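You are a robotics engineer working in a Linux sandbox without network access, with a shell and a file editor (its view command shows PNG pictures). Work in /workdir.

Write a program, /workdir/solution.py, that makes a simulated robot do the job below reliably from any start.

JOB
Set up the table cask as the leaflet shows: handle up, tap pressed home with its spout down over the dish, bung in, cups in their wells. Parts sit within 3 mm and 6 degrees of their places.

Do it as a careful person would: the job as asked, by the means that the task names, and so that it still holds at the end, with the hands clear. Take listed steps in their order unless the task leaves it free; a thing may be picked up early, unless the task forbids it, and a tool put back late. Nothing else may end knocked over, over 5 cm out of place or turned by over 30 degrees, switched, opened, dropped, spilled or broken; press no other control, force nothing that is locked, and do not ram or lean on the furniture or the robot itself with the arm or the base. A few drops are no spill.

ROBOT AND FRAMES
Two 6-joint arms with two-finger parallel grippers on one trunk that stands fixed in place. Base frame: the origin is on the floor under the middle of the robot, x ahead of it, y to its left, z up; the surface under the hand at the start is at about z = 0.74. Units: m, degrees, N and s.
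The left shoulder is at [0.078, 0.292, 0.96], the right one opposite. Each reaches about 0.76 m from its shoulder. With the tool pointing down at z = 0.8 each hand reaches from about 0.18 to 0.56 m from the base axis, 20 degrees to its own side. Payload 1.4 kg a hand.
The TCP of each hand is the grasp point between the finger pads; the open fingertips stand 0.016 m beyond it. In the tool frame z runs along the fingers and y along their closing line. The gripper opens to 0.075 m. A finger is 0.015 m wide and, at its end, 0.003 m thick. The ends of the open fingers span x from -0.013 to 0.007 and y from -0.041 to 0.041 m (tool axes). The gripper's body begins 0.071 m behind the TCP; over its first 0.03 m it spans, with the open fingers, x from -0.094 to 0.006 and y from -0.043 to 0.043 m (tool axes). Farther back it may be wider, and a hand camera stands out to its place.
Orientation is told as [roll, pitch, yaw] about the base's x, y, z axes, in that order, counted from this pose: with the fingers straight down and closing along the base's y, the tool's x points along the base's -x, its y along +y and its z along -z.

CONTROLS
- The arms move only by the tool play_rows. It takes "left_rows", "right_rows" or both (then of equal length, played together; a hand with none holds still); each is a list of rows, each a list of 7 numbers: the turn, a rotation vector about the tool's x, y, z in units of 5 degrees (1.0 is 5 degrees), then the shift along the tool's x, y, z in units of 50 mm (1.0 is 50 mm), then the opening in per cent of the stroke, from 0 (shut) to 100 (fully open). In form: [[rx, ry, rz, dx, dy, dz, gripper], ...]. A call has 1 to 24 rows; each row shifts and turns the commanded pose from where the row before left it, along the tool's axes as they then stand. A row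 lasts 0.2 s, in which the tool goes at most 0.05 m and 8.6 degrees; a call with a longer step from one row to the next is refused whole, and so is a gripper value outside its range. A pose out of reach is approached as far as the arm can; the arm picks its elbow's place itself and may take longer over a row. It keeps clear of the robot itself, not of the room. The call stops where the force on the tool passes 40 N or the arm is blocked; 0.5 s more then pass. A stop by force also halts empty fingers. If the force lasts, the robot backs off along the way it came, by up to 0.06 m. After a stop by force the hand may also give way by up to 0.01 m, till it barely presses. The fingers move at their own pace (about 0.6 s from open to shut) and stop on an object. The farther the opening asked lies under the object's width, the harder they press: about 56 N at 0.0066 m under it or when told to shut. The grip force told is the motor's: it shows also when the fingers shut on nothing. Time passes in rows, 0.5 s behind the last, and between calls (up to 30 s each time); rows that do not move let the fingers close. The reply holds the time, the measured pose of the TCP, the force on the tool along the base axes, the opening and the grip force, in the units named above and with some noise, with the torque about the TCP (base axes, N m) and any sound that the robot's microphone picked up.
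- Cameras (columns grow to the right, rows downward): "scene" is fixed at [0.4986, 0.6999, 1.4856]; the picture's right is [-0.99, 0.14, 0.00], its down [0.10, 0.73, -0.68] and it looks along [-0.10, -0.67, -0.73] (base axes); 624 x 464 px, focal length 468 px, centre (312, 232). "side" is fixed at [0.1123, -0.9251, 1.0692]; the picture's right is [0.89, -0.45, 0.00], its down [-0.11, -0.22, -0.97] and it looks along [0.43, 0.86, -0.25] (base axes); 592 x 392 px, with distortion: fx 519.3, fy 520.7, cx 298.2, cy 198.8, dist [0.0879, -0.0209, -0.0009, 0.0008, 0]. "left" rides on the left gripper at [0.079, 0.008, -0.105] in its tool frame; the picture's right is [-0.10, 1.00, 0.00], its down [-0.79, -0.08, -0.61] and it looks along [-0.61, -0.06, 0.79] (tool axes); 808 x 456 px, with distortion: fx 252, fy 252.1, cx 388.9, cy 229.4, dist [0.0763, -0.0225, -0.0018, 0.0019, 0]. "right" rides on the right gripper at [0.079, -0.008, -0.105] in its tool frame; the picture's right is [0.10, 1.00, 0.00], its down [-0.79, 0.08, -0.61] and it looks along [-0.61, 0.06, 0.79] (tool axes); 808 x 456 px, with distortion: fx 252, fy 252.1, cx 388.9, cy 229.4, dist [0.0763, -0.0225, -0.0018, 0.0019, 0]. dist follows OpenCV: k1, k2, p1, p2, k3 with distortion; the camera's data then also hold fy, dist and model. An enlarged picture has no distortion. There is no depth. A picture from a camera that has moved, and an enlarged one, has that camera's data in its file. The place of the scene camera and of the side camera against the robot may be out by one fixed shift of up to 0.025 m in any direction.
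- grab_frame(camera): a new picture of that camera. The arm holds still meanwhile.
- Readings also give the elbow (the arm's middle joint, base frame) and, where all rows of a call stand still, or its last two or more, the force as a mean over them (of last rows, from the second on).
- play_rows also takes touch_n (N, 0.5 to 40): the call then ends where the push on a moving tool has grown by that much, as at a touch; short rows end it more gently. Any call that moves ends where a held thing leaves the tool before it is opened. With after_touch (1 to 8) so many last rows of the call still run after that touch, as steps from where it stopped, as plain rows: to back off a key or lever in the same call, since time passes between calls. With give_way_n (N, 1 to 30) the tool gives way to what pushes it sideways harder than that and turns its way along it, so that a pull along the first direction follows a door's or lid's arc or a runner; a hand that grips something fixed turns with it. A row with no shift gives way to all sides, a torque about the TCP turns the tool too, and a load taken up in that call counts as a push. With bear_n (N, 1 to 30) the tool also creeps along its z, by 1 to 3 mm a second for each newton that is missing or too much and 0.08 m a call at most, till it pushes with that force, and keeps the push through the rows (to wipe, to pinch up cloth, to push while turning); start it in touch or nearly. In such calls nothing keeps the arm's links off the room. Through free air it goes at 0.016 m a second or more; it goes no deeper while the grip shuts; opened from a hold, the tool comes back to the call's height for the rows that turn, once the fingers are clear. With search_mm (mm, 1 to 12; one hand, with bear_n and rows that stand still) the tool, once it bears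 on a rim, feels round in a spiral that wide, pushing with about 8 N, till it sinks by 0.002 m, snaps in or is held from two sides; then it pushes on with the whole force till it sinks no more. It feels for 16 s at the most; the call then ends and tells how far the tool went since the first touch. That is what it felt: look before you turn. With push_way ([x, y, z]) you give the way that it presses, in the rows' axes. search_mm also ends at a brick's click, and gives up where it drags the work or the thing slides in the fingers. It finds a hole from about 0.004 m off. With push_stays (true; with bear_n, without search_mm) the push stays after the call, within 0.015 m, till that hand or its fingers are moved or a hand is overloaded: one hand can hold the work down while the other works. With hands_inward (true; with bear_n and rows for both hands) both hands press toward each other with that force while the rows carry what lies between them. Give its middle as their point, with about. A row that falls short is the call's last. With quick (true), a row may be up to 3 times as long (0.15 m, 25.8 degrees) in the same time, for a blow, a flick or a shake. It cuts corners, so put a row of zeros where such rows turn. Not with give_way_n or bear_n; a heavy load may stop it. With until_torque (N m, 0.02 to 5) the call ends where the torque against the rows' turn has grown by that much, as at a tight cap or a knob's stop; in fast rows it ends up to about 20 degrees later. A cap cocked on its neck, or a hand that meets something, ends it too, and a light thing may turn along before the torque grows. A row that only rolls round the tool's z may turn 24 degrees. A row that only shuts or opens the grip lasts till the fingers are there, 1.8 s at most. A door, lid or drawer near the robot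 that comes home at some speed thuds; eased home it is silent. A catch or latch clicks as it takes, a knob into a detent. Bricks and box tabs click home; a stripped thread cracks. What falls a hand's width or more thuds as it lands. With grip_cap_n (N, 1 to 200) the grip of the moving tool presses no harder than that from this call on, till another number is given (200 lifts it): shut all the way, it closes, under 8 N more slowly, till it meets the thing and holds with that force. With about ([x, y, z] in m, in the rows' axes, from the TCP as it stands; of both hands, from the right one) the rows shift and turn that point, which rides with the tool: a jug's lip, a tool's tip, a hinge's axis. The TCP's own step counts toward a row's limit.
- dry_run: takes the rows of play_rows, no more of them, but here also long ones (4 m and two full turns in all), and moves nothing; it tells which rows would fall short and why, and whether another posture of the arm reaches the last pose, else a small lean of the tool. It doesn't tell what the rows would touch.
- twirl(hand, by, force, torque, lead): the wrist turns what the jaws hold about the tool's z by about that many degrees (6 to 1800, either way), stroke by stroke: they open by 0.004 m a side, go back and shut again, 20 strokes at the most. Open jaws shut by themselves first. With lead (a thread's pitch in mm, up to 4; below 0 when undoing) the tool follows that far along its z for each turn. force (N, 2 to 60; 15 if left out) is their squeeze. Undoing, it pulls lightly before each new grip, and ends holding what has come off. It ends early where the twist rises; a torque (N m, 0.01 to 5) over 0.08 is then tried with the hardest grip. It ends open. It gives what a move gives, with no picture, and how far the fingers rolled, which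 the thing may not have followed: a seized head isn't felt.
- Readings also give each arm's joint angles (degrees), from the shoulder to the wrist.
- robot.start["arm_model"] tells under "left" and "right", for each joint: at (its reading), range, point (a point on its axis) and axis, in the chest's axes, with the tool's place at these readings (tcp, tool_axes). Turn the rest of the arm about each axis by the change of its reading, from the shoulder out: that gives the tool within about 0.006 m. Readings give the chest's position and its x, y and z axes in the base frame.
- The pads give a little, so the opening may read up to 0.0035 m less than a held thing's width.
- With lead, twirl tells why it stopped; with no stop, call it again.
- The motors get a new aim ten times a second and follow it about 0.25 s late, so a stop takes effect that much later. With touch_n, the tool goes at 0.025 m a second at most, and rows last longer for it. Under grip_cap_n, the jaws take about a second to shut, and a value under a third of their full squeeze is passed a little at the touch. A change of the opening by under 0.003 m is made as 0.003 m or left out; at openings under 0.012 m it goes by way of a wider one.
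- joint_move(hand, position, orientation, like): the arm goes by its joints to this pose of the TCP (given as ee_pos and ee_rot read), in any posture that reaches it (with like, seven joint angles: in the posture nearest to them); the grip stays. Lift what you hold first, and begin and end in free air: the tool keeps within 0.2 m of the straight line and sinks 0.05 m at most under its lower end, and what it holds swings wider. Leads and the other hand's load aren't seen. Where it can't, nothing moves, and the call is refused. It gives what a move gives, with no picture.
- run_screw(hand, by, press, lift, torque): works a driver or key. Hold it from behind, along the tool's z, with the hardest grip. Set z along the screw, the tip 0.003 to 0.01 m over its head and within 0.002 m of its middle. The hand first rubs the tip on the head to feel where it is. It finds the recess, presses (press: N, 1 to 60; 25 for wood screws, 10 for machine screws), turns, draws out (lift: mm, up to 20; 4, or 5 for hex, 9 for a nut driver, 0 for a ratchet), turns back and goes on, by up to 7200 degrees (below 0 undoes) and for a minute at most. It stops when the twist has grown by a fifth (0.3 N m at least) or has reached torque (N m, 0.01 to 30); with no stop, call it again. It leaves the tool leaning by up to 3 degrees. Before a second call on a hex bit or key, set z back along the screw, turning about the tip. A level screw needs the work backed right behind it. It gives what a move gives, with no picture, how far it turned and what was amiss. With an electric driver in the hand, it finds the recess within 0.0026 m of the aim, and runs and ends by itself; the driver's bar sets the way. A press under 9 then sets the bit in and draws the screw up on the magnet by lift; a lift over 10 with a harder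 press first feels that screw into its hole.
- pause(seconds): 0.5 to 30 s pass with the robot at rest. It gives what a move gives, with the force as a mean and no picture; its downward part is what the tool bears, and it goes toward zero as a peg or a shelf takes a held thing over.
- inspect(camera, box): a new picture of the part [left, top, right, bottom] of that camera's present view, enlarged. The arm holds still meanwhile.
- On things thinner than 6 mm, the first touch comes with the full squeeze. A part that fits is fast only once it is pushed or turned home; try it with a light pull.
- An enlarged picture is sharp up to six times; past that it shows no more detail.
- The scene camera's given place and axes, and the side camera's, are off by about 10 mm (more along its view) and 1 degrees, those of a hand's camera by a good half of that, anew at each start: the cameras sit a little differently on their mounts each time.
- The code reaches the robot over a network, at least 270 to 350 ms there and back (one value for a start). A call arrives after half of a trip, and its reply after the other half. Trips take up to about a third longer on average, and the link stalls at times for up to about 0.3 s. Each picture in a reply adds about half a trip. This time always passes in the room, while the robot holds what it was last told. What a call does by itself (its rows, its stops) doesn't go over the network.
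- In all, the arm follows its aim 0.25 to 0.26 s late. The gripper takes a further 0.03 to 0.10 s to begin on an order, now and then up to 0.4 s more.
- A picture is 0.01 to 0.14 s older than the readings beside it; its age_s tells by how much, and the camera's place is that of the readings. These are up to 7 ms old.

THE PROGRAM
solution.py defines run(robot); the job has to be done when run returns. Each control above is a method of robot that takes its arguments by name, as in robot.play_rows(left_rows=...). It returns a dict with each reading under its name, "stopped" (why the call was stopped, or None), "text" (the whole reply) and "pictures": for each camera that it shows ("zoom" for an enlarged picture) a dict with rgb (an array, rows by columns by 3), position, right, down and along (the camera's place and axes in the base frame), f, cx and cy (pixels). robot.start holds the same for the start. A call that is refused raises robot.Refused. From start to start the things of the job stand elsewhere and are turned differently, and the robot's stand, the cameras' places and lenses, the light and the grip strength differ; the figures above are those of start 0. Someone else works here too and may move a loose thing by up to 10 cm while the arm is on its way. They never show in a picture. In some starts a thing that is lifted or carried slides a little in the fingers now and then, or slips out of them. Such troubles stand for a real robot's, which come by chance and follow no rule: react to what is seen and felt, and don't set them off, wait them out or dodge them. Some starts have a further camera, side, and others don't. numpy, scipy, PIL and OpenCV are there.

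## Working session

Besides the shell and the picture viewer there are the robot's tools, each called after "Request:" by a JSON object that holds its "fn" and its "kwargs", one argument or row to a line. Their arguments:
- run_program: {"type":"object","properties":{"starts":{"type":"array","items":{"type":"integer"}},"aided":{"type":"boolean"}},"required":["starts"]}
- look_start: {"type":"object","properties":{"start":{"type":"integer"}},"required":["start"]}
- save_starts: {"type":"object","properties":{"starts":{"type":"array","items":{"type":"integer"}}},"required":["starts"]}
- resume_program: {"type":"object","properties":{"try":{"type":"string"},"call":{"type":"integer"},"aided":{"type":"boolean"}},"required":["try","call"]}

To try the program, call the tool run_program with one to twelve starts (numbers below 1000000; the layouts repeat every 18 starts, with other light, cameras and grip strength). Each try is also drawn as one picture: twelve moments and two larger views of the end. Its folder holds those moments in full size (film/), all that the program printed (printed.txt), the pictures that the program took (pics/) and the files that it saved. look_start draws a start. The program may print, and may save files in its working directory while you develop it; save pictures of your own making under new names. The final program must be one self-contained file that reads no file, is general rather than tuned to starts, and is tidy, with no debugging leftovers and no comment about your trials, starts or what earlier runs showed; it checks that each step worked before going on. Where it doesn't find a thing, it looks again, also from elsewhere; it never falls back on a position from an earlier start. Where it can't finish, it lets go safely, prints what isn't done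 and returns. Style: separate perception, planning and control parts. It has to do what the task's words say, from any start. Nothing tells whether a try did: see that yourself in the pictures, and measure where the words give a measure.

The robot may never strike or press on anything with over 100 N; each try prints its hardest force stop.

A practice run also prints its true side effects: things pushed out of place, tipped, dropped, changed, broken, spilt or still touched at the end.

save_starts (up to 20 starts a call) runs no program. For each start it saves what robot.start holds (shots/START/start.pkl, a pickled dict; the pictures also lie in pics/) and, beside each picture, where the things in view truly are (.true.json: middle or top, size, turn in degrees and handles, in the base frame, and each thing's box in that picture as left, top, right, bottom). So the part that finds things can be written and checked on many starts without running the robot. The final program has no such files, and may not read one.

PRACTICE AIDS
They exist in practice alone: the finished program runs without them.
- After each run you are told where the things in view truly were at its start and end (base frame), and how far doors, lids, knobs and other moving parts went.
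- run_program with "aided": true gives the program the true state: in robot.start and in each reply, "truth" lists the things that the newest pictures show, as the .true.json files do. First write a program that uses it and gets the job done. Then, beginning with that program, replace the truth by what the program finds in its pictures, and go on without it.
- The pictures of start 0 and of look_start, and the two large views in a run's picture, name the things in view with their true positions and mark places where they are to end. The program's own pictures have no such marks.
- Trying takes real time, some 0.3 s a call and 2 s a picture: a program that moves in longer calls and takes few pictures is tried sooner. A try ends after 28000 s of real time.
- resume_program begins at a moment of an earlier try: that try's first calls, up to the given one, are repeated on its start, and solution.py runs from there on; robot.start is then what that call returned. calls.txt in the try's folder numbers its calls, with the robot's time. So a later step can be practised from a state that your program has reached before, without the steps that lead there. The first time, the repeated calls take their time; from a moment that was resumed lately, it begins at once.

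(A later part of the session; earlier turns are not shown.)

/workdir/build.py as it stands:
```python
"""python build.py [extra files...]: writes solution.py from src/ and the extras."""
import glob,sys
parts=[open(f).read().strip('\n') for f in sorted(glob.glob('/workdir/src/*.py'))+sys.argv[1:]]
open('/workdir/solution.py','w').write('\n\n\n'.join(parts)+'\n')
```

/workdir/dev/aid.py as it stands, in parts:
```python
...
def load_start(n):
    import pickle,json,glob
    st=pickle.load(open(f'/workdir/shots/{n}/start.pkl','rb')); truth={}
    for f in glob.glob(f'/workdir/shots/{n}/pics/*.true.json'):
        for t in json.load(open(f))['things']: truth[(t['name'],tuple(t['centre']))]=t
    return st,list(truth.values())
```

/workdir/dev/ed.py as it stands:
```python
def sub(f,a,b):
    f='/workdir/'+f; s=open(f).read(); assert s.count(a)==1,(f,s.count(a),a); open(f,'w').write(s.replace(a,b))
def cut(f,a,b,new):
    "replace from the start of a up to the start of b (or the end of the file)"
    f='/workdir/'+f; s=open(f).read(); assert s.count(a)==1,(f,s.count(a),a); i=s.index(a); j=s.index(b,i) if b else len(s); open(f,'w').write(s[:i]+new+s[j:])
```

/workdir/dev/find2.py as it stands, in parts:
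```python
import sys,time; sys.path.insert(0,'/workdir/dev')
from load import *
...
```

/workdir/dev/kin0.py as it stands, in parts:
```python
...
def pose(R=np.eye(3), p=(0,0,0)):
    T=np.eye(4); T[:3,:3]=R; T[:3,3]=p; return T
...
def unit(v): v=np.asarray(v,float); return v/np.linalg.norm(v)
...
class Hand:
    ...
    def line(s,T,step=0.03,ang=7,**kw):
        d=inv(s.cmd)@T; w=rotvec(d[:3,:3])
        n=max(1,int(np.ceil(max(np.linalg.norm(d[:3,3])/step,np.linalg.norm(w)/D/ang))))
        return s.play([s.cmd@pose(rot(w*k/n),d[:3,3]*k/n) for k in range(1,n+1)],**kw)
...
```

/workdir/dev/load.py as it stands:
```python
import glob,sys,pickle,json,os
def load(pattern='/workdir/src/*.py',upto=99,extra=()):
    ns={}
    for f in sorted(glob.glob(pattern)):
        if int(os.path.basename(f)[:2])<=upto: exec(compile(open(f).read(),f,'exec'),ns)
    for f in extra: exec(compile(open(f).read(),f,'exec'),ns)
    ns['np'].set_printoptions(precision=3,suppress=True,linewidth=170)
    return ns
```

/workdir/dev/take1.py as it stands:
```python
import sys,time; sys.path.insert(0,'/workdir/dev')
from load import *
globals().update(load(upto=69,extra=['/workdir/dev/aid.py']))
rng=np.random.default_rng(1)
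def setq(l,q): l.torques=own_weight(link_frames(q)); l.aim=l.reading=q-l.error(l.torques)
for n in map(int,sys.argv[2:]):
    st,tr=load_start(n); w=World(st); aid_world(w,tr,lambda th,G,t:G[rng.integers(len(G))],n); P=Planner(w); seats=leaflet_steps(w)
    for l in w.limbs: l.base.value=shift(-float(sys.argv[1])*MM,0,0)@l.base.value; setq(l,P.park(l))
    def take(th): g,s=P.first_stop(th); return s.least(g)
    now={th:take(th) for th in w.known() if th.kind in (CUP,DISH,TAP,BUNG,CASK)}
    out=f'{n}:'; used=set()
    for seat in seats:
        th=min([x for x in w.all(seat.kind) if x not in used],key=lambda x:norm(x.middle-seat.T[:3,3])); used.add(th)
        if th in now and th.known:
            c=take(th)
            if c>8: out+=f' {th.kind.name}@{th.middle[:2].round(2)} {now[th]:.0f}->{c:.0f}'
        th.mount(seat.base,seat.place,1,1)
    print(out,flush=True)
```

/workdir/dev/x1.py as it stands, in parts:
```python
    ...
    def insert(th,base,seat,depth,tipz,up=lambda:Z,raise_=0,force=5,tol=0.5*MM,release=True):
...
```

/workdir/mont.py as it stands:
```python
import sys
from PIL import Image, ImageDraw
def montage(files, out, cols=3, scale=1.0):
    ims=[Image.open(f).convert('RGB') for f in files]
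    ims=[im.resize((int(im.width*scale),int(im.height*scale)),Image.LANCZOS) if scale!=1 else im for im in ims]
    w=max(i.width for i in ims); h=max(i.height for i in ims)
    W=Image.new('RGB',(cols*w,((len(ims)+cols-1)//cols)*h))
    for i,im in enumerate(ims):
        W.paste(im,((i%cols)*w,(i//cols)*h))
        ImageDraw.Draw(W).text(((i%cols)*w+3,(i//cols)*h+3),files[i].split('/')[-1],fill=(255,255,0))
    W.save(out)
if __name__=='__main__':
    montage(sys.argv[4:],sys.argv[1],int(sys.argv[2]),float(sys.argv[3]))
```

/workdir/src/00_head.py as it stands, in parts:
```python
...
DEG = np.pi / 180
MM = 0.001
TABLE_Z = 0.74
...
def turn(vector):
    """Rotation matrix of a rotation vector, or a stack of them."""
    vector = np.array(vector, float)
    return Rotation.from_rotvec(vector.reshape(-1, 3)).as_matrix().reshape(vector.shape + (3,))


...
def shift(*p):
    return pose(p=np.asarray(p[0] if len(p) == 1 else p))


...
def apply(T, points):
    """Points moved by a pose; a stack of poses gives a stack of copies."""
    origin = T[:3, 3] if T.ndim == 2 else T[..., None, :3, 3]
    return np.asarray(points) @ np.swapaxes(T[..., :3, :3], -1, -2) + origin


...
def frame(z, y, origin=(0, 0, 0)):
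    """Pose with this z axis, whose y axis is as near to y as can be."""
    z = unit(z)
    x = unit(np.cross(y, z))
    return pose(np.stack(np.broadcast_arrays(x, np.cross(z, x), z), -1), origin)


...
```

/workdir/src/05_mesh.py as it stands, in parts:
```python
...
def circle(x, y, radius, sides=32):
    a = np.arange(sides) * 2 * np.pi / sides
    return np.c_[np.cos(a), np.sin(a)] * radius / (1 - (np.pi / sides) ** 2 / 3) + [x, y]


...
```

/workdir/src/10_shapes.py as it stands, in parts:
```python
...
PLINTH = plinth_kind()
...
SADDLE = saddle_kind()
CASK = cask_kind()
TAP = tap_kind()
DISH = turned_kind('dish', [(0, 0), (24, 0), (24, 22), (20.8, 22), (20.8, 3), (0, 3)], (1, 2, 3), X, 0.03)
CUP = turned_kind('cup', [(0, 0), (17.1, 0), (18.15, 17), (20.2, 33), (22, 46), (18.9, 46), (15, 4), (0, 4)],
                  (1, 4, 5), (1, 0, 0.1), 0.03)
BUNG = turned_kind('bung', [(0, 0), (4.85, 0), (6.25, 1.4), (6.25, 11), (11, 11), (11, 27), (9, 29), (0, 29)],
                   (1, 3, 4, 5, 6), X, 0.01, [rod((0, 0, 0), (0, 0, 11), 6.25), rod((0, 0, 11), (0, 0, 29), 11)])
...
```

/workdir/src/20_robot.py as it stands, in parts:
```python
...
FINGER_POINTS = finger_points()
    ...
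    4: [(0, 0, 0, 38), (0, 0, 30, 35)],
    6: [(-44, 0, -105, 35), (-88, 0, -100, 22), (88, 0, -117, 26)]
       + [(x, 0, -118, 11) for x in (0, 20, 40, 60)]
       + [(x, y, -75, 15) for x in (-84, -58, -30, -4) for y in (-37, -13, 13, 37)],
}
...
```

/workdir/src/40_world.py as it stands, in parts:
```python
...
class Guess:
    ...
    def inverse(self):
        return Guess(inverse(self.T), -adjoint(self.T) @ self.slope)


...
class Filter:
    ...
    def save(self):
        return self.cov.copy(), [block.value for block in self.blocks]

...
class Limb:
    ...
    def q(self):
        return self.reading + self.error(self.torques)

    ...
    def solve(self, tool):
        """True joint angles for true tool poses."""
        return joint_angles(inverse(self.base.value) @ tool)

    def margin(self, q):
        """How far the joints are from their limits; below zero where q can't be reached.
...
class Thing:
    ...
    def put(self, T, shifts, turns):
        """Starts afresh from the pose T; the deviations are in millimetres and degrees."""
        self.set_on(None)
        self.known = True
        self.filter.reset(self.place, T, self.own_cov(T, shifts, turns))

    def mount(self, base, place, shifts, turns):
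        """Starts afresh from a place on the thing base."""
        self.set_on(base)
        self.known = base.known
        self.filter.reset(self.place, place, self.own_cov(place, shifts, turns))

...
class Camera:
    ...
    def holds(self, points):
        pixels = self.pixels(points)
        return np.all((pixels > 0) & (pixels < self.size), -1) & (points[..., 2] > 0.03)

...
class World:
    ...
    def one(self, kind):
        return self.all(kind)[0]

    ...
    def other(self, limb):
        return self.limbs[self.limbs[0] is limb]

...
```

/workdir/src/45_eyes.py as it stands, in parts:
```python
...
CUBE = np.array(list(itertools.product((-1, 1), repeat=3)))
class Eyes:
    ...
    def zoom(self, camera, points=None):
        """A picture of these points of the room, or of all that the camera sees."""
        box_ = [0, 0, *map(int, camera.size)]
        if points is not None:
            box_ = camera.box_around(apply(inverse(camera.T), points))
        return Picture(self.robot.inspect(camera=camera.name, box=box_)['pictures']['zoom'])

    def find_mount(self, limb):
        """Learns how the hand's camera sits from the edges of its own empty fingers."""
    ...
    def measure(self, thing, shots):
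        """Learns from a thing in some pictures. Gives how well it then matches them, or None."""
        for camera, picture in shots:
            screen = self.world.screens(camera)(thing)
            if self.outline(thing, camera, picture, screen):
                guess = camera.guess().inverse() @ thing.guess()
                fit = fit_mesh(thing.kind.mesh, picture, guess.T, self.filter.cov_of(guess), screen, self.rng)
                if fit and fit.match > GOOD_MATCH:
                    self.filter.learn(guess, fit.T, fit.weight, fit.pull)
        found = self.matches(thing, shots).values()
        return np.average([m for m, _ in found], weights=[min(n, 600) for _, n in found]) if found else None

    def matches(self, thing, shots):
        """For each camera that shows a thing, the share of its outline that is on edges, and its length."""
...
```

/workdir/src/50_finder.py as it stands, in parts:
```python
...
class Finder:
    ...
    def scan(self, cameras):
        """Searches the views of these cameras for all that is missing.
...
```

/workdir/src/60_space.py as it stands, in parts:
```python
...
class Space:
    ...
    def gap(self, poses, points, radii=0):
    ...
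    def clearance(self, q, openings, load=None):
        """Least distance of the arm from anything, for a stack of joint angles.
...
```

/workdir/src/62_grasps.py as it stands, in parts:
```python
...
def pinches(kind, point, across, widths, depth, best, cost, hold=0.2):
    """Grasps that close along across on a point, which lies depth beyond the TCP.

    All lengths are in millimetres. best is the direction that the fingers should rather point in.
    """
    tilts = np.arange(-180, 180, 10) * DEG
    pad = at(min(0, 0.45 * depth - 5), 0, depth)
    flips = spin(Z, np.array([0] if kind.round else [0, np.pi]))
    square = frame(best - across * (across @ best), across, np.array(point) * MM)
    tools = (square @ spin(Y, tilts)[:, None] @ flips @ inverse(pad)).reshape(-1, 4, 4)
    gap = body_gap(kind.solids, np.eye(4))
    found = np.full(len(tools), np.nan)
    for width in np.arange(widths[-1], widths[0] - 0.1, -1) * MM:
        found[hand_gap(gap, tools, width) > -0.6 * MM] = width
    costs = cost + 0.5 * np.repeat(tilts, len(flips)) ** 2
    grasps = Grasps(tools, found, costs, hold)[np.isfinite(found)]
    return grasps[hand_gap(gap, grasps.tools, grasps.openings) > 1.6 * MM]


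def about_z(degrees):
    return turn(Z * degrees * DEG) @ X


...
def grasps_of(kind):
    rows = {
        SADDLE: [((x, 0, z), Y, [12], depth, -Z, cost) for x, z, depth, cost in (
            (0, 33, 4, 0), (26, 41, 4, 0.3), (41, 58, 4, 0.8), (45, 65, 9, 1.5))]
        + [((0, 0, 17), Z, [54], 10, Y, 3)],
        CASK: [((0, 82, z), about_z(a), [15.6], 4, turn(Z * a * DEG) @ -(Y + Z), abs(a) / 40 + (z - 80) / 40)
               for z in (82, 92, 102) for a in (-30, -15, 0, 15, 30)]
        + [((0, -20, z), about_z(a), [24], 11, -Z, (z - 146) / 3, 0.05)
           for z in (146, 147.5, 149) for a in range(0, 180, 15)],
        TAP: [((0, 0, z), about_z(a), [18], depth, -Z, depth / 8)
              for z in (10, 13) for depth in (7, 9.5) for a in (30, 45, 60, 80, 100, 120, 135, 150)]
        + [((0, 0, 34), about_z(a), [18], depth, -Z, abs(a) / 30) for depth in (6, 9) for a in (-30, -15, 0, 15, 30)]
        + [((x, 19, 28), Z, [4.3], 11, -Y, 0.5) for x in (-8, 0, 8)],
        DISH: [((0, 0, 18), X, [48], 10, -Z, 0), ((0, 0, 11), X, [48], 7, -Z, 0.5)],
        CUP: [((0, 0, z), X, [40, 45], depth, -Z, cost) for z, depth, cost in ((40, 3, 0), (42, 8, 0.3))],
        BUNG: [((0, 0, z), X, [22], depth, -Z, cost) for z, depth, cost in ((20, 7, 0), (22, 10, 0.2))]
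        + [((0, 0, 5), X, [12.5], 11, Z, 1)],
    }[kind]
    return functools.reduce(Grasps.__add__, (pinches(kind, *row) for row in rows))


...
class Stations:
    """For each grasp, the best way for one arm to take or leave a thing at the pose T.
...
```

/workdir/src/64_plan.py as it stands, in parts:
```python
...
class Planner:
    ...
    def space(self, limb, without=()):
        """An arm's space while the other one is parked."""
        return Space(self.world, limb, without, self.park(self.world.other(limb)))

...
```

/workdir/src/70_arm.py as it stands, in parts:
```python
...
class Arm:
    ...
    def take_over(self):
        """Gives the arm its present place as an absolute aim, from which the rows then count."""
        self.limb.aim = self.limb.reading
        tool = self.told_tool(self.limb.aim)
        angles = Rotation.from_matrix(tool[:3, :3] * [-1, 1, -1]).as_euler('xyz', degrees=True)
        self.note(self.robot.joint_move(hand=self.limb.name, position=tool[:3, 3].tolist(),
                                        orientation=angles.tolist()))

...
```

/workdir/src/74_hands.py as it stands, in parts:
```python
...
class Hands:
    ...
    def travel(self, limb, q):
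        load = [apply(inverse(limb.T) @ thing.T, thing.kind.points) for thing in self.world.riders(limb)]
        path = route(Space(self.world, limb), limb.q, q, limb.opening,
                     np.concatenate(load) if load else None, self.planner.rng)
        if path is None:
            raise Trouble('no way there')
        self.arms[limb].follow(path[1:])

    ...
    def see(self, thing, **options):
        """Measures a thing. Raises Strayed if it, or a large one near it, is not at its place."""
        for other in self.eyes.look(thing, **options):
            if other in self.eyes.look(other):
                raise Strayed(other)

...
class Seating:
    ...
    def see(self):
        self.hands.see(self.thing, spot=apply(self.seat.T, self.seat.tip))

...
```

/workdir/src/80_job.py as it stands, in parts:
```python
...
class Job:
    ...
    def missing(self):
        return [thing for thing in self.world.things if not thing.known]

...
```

```bash
cd /workdir; cat > dev/camview.py <<'E'
# measure the hand camera's housing: zoomed pictures of it with a grid of tool axes
def run(robot):
    j=Job(robot); w=j.world
    for limb,arm in j.hands.arms.items(): j.eyes.find_mount(limb); arm.take_over()
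    j.finder.scan(w.cameras)
    import pickle
    out=[]
    limb=w.limbs[0]; other=w.limbs[1]; cam=w.hand_cameras[other]
    for R in (np.diag([-1.,1,-1]), turn(Z*90*DEG)@np.diag([-1.,1,-1]), turn(Z*-90*DEG)@np.diag([-1.,1,-1]), turn(Y*-50*DEG)@np.diag([-1.,1,-1])):
        j.hands.travel(limb,limb.solve(pose(R,(0.42,0.16,0.97))))
        if not out:
            p=np.array([0.42,-0.25,1.08]); j.hands.travel(other,other.solve(frame(unit(np.array([0.25,1,-0.1])),-X,p)) if other.margin(other.solve(frame(unit(np.array([0.25,1,-0.1])),-X,p)))>0 else other.solve(frame(unit(np.array([0.25,1,-0.1])),X,p)))
        j.hands.see(w.one(PLINTH))
        for c in w.cameras:
            if c.limb is not limb:
                pts=apply(limb.T,np.array([0.08,0,-0.115])+CUBE*0.035)
                if c.holds(apply(inverse(c.T),pts)).any():
                    pic=j.eyes.zoom(c,pts); out.append((c.name,pic.rgb,pic.f,pic.centre,inverse(c.T)@limb.T,w.hand_cameras[limb].mount.value))
    pickle.dump(out,open('cam.pkl','wb')); print(len(out),[t.kind.name for t in j.missing()])
E
python build.py dev/camview.py
```

```text
(no output)
```

Request:
{"fn": "run_program", "kwargs": {
  "starts": [8],
  "aided": true
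}}

```text
start 8: the program crashed; ended at 80 s after 61 calls; force stops 0; side effects: none; picture: runs/018_start8/film.png
truly, at the start (base frame, m): cask plinth middle [0.479, -0.049, 0.752], turned -88.0 degrees; cask saddle middle [0.532, 0.185, 0.789], turned -89.0 degrees; cask saddle middle [0.592, 0.186, 0.789], turned -89.0 degrees; table cask middle [0.596, -0.266, 0.816], turned -100.0 degrees; wooden bung middle [0.385, 0.118, 0.754], turned -160.0 degrees; drip dish middle [0.376, 0.321, 0.751], turned -23.0 degrees; tasting cup middle [0.398, -0.375, 0.763], turned 139.0 degrees; tasting cup middle [0.658, -0.394, 0.763], turned 53.0 degrees; tasting cup middle [0.483, -0.379, 0.763], turned -13.0 degrees; tasting cup middle [0.478, -0.229, 0.763], turned 176.0 degrees; brass tap middle [0.662, 0.023, 0.749], turned -90.0 degrees; tap block middle [0.45, 0.18, 0.75], turned -90.0 degrees; saddle rack middle [0.562, 0.186, 0.748], turned -89.0 degrees
truly, at the end (base frame, m): cask plinth middle [0.479, -0.049, 0.752], turned -88.0 degrees; cask saddle middle [0.532, 0.185, 0.789], turned -89.0 degrees; cask saddle middle [0.592, 0.186, 0.789], turned -89.0 degrees; table cask middle [0.596, -0.266, 0.816], turned -100.0 degrees; wooden bung middle [0.385, 0.118, 0.754], turned -160.0 degrees; drip dish middle [0.376, 0.321, 0.751], turned -23.0 degrees; tasting cup middle [0.398, -0.375, 0.763], turned 139.0 degrees; tasting cup middle [0.658, -0.394, 0.763], turned 53.0 degrees; tasting cup middle [0.483, -0.379, 0.763], turned -13.0 degrees; tasting cup middle [0.478, -0.229, 0.763], turned 176.0 degrees; brass tap middle [0.662, 0.023, 0.749], turned -90.0 degrees; tap block middle [0.45, 0.18, 0.75], turned -90.0 degrees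; saddle rack middle [0.562, 0.186, 0.748], turned -89.0 degrees; leaflet middle [0.809, -0.04, 0.873], turned -90.0 degrees
Traceback (most recent call last):
  File "solution.py", line 2927, in run
    j.hands.see(w.one(PLINTH))
    ~~~~~~~~~~~^^^^^^^^^^^^^^^
  File "solution.py", line 2496, in see
    for other in self.eyes.look(thing, **options):
                 ~~~~~~~~~~~~~~^^^^^^^^^^^^^^^^^^
  File "solution.py", line 1291, in look
    return [thing] * (self.track(thing, shots, UPSETS) == 0) + strayed
           ~~~~~~~~^~~~~~~~~~~~~~~~~~~~~~~~~~~~~~~~~~~~~~~~~
TypeError: can't multiply sequence by non-int of type 'numpy.bool'
```

```bash
cd /workdir; python - <<'E'
import sys; sys.path.insert(0,'/workdir/dev')
from ed import *
sub('src/45_eyes.py','''        found = self.matches(thing, shots).values()
        return np.average([m for m, _ in found], weights=[min(n, 600) for _, n in found]) if found else None
''','''        found = np.array(list(self.matches(thing, shots).values()))
        return float(np.average(found[:, 0], weights=np.minimum(found[:, 1], 600))) if len(found) else None
''')
E
python build.py dev/camview.py
```

```text
(no output)
```

Request:
{"fn": "run_program", "kwargs": {
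  "starts": [8],
  "aided": true
}}

```text
start 8: the program ran to its end; ended at 117 s after 86 calls; force stops 0; side effects: none; picture: runs/019_start8/film.png
truly, at the start (base frame, m): cask plinth middle [0.479, -0.049, 0.752], turned -88.0 degrees; cask saddle middle [0.532, 0.185, 0.789], turned -89.0 degrees; cask saddle middle [0.592, 0.186, 0.789], turned -89.0 degrees; table cask middle [0.596, -0.266, 0.816], turned -100.0 degrees; wooden bung middle [0.385, 0.118, 0.754], turned -160.0 degrees; drip dish middle [0.376, 0.321, 0.751], turned -23.0 degrees; tasting cup middle [0.398, -0.375, 0.763], turned 139.0 degrees; tasting cup middle [0.658, -0.394, 0.763], turned 53.0 degrees; tasting cup middle [0.483, -0.379, 0.763], turned -13.0 degrees; tasting cup middle [0.478, -0.229, 0.763], turned 176.0 degrees; brass tap middle [0.662, 0.023, 0.749], turned -90.0 degrees; tap block middle [0.45, 0.18, 0.75], turned -90.0 degrees; saddle rack middle [0.562, 0.186, 0.748], turned -89.0 degrees
truly, at the end (base frame, m): cask plinth middle [0.479, -0.049, 0.752], turned -88.0 degrees; cask saddle middle [0.532, 0.185, 0.789], turned -89.0 degrees; cask saddle middle [0.592, 0.186, 0.789], turned -89.0 degrees; table cask middle [0.596, -0.266, 0.816], turned -100.0 degrees; wooden bung middle [0.385, 0.118, 0.754], turned -160.0 degrees; drip dish middle [0.376, 0.321, 0.751], turned -23.0 degrees; tasting cup middle [0.398, -0.375, 0.763], turned 139.0 degrees; tasting cup middle [0.658, -0.394, 0.763], turned 53.0 degrees; tasting cup middle [0.483, -0.379, 0.763], turned -13.0 degrees; tasting cup middle [0.478, -0.229, 0.763], turned 176.0 degrees; brass tap middle [0.662, 0.023, 0.749], turned -90.0 degrees; tap block middle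 [0.45, 0.18, 0.75], turned -90.0 degrees; saddle rack middle [0.562, 0.186, 0.748], turned -89.0 degrees
8 []
```

```bash
cd /workdir; cat > /tmp/t.py <<'E'
import sys,time; sys.path.insert(0,'/workdir/dev')
from load import *
globals().update(load())
from PIL import Image
out=pickle.load(open('runs/019_start8/cam.pkl','rb')); fs=[]
for i,(name,rgb,f,c,T,mount) in enumerate(out):
    im=np.ascontiguousarray(np.clip(255*(rgb/255.)**0.6,0,255).astype(np.uint8))
    pr=lambda p:(lambda q:q[...,:2]/q[...,2:]*f+c)(apply(T,p))
    m=pr(np.array([0.088,0,-0.117])); d=apply(T,np.array([0.088,0,-0.117]))[2]
    cv2.circle(im,tuple(m.astype(int)),int(0.026*f/d),(255,0,0),1)
    o=pr(mount[:3,3])
    for k,col in enumerate([(255,0,0),(0,255,0),(0,0,255)]): cv2.line(im,tuple(o.astype(int)),tuple(pr(mount[:3,3]+0.02*mount[:3,k]).astype(int)),col,2)
    r=int(0.055*f/d); x,y=m.astype(int); im=np.pad(im,((r,r),(r,r),(0,0)))[y:y+2*r,x:x+2*r]
    Image.fromarray(im).resize((330,330)).save(f'/tmp/c{i}_{name}.png'); fs.append(f'/tmp/c{i}_{name}.png')
print(' '.join(fs)); print(mount,file=sys.stderr)
E
python mont.py /tmp/m.png 4 1 $(python /tmp/t.py)
```

```text
[[-0.098 -0.787 -0.609  0.083]
 [ 0.995 -0.073 -0.066  0.007]
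 [ 0.007 -0.613  0.79  -0.103]
 [ 0.     0.     0.     1.   ]]
```

View /tmp/m.png

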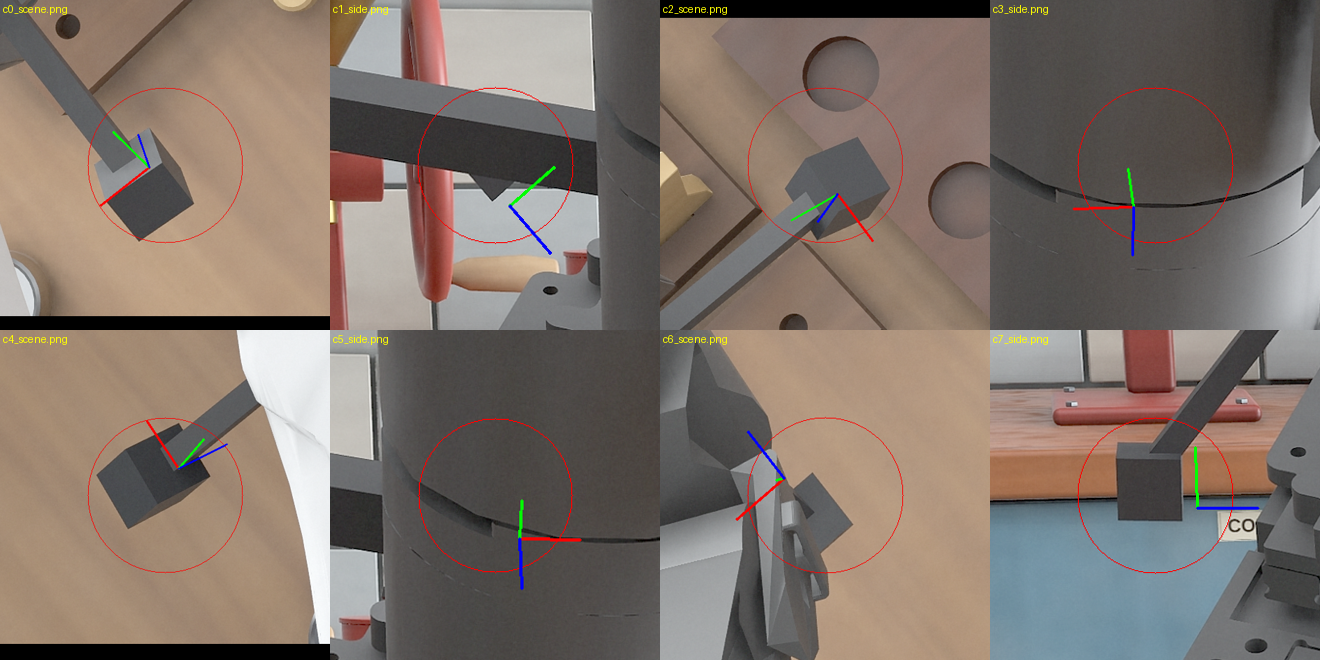

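```bash
cd /workdir; cat > /tmp/e4.py <<'E'
import sys; sys.path.insert(0,'/workdir/dev')
from ed import *
sub('src/20_robot.py','''    6: [(-44, 0, -105, 35), (-88, 0, -100, 22), (88, 0, -117, 26)]
       + [(x, 0, -118, 11) for x in (0, 20, 40, 60)]
''','''    6: [(-44, 0, -105, 35), (-88, 0, -100, 22)]
       + [(x, 0, -118, 11) for x in (0, 20, 40, 60)]
       + [(x, y, z, 6) for x, z in ((98.5, -118.5), (90.3, -108), (79, -116.5), (87.3, -127.3)) for y in (-15, 0, 15)]
''')
f='src/62_grasps.py'
sub(f,'''        + [((x, 19, 28), Z, [4.3], 11, -Y, 0.5) for x in (-8, 0, 8)],''','''        + [((x, 19, 28), Z, [4.3], 11, -Y, 0.5) for x in (-8, 0, 8)] + [((0, 0, 14.5), Z, [51], 9, -Y, 1.5)],''')
sub(f,'''((40, 3, 0), (42, 8, 0.3))],''','''((40, 3, 0), (42, 8, 0.3), (43, 11, 1.5))],''')
sub(f,'''((20, 7, 0), (22, 10, 0.2))]''','''((22, 7, 0), (23, 10, 0.2), (24.5, 11, 1))]''')
sub(f,"tilts = np.arange(-180, 180, 10) * DEG","tilts = np.arange(-180, 180, 7.5) * DEG")
E
python /tmp/e4.py; cat > /tmp/t.py <<'E'
import sys,time; sys.path.insert(0,'/workdir/dev')
from load import *
globals().update(load(extra=['/workdir/dev/aid.py']))
for n in (0,3,7,12):
    st,tr=load_start(n); w=World(st); print([ (c.mount.value[:3,3]/MM).round(1) for c in w.hand_cameras.values()])
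print({k.name:len(grasps_of(k).costs) for k in (SADDLE,CASK,TAP,DISH,CUP,BUNG)})
g=grasps_of(BUNG)
for T,wd in zip(g.tools,g.widths):
    if T[2,2]<-0.4 and T[0,2]>=0: print(round(np.degrees(np.arcsin(T[0,2]))),round(wd/MM),round(apply(T,FINGER_POINTS[1])[:,2].min()/MM,1),end=' | ')
E
python /tmp/t.py; sed -i "s/aid_world(w,tr,lambda th,G,t:G\[rng.integers(len(G))\],n)/aid_world(w,tr,lambda th,G,t:(th.kind is TAP and [pickle.load(open(f'\/workdir\/shots\/{n}\/tap.pkl','rb'))] or [None])[0] if th.kind is TAP and n not in (12,16) else G[rng.integers(len(G))],n)/" dev/take1.py dev/plantest.py; cat >> dev/aid.py <<'E'
_aid=aid_world
def aid_world(world,truth,choose=None,n=None):
    _aid(world,truth,choose,n); t=world.one(TAP)
    if t.known: t.put(shift(0,0,TABLE_Z+9*MM-t.T[2,3])@t.T,1,1)
E
export OMP_NUM_THREADS=1; (python dev/take1.py 0 1 4 7 8 17 > /tmp/a.txt &  python dev/take1.py 15 1 4 7 8 17 > /tmp/b.txt; wait); echo; cat /tmp/a.txt; echo; cat /tmp/b.txt
```

```text
[array([  79.6,    7.5, -105. ]), array([  78.7,   -7.7, -104.4])]
[array([  78.5,    8. , -104.9]), array([  79.6,   -7.4, -104.4])]
[array([  78.6,    8.2, -105.3]), array([  79.7,   -7.6, -104.2])]
[array([  80. ,    7.6, -105.4]), array([  78.9,   -8.1, -104.5])]
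{'saddle': 274, 'cask': 1268, 'tap': 2142, 'dish': 96, 'cup': 144, 'bung': 156}
0 22 10.9 | 0 22 10.6 | 0 22 10.5 | 0 22 10.6 | 0 22 10.9 | 0 22 11.5 | 0 22 12.1 | 0 22 13.0 | 0 22 14.0 | 0 22 13.8 | 0 22 13.7 | 0 22 13.7 | 0 22 13.9 | 0 22 14.2 | 0 22 2.8 | 0 22 -11.5 | 0 22 -25.3 | 0 22 14.5 | 0 22 14.5 | 0 22 14.6 | 0 22 14.8 | 0 22 15.2 | 0 22 15.7 | 0 22 16.4 | 0 22 17.1 | 0 22 18.0 | 0 22 17.6 | 0 22 17.2 | 0 22 17.0 | 0 22 16.8 | 0 22 16.8 | 0 22 5.0 | 0 22 -9.8 | 0 22 -24.0 | 0 22 16.9 | 0 22 16.9 | 0 22 17.1 | 0 22 17.4 | 0 22 17.8 | 0 22 18.3 | 0 22 19.0 | 0 22 19.7 | 0 22 20.5 | 0 22 20.0 | 0 22 19.6 | 0 22 19.2 | 0 22 19.0 | 0 22 18.8 | 0 22 6.9 | 0 22 -8.0 | 0 22 -22.4 | 
1: bung@[0.66 0.1 ] 3->inf
4: tap@[0.65 0.12] 3->inf
7: cask@[ 0.62 -0.1 ] 10->10
8: cask@[ 0.6  -0.27] 9->9 tap@[0.66 0.02] inf->inf
17: cask@[ 0.59 -0.16] 10->10

1: bung@[0.66 0.1 ] 3->inf
4: tap@[0.65 0.12] 3->inf
7: cask@[ 0.62 -0.1 ] 10->10
8: cask@[ 0.6  -0.27] 10->10 tap@[0.66 0.02] inf->inf
17: cask@[ 0.59 -0.16] 10->10
```

```bash
cd /workdir; cat > /tmp/e4.py <<'E'
import sys; sys.path.insert(0,'/workdir/dev')
from ed import *
f='src/62_grasps.py'
sub(f,''' + [((0, 0, 14.5), Z, [51], 9, -Y, 1.5)],''','''
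        + [((0, 0, 37), about_z(a), [18], 11, -Z, 3) for a in (80, 100)]
        + [((0, 0, 14.5), Z, [51], 9, -Y, 1.5), ((0, -0.6, 28), Y, [47], 10, -Z, 2)],''')
sub(f,'''((22, 7, 0), (23, 10, 0.2), (24.5, 11, 1))]''','''((23, 9, 0), (24.5, 11, 1))]''')
sub(f,"tilts = np.arange(-180, 180, 7.5) * DEG","tilts = np.arange(-180, 180, 9) * DEG")
f='src/64_plan.py'
E
python /tmp/e4.py; cat > /tmp/t.py <<'E'
import sys,time; sys.path.insert(0,'/workdir/dev')
from load import *
globals().update(load(extra=['/workdir/dev/aid.py']))
n=8; st,tr=load_start(n); w=World(st); aid_world(w,tr,lambda th,G,t:pickle.load(open(f'/workdir/shots/{n}/tap.pkl','rb')) if th.kind is TAP else G[0],n); P=Planner(w); th=w.one(TAP); g=grasps_of(TAP); print(th.T, len(g.costs))
for l in w.limbs:
    tools=th.T@g.tools; q=l.solve(tools); m=l.margin(q); sp=P.space(l,[th]); k=np.flatnonzero(m>0); gap=sp.clearance(q[k],g.openings[k]); S=Stations(sp,TAP,th.T,g)
    for i in np.argsort(-gap)[:6]: j=k[i]; print(l.name,round(g.widths[j]/MM),(g.tools[j][:3,3]/MM).round(),round(np.degrees(np.arccos(-tools[j][2,2]))),'margin',round(m[j]/DEG,1),'gap',round(gap[i]/MM,1),S.costs[j].round(1))
E
python /tmp/t.py
```

```text
[[ 0.001  0.042 -0.999  0.678]
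 [-0.17   0.985  0.042  0.023]
 [ 0.985  0.17   0.008  0.749]
 [ 0.     0.     0.     1.   ]] 1862
left 47 [ 7. -1. 35.] 45 margin 1.2 gap -7.3 inf
left 47 [ 5. -1. 36.] 54 margin 8.6 gap -18.8 inf
left 18 [ 0.  1. 40.] 79 margin 25.7 gap -29.1 inf
left 47 [ 4. -1. 37.] 63 margin 14.9 gap -29.6 inf
left 18 [ 1.  3. 42.] 79 margin 25.8 gap -29.9 inf
left 18 [ 2. -3. 42.] 81 margin 0.7 gap -30.8 inf
right 47 [ 7. -1. 35.] 45 margin 1.9 gap -7.3 inf
right 47 [ 5. -1. 36.] 54 margin 7.8 gap -18.8 inf
right 47 [ 4. -1. 37.] 63 margin 12.4 gap -29.6 inf
right 18 [ 4. -7. 37.] 72 margin 5.8 gap -29.8 inf
right 18 [ 2. -3. 42.] 81 margin 22.0 gap -30.8 inf
right 18 [ 4. -7. 39.] 73 margin 8.7 gap -34.9 inf
```

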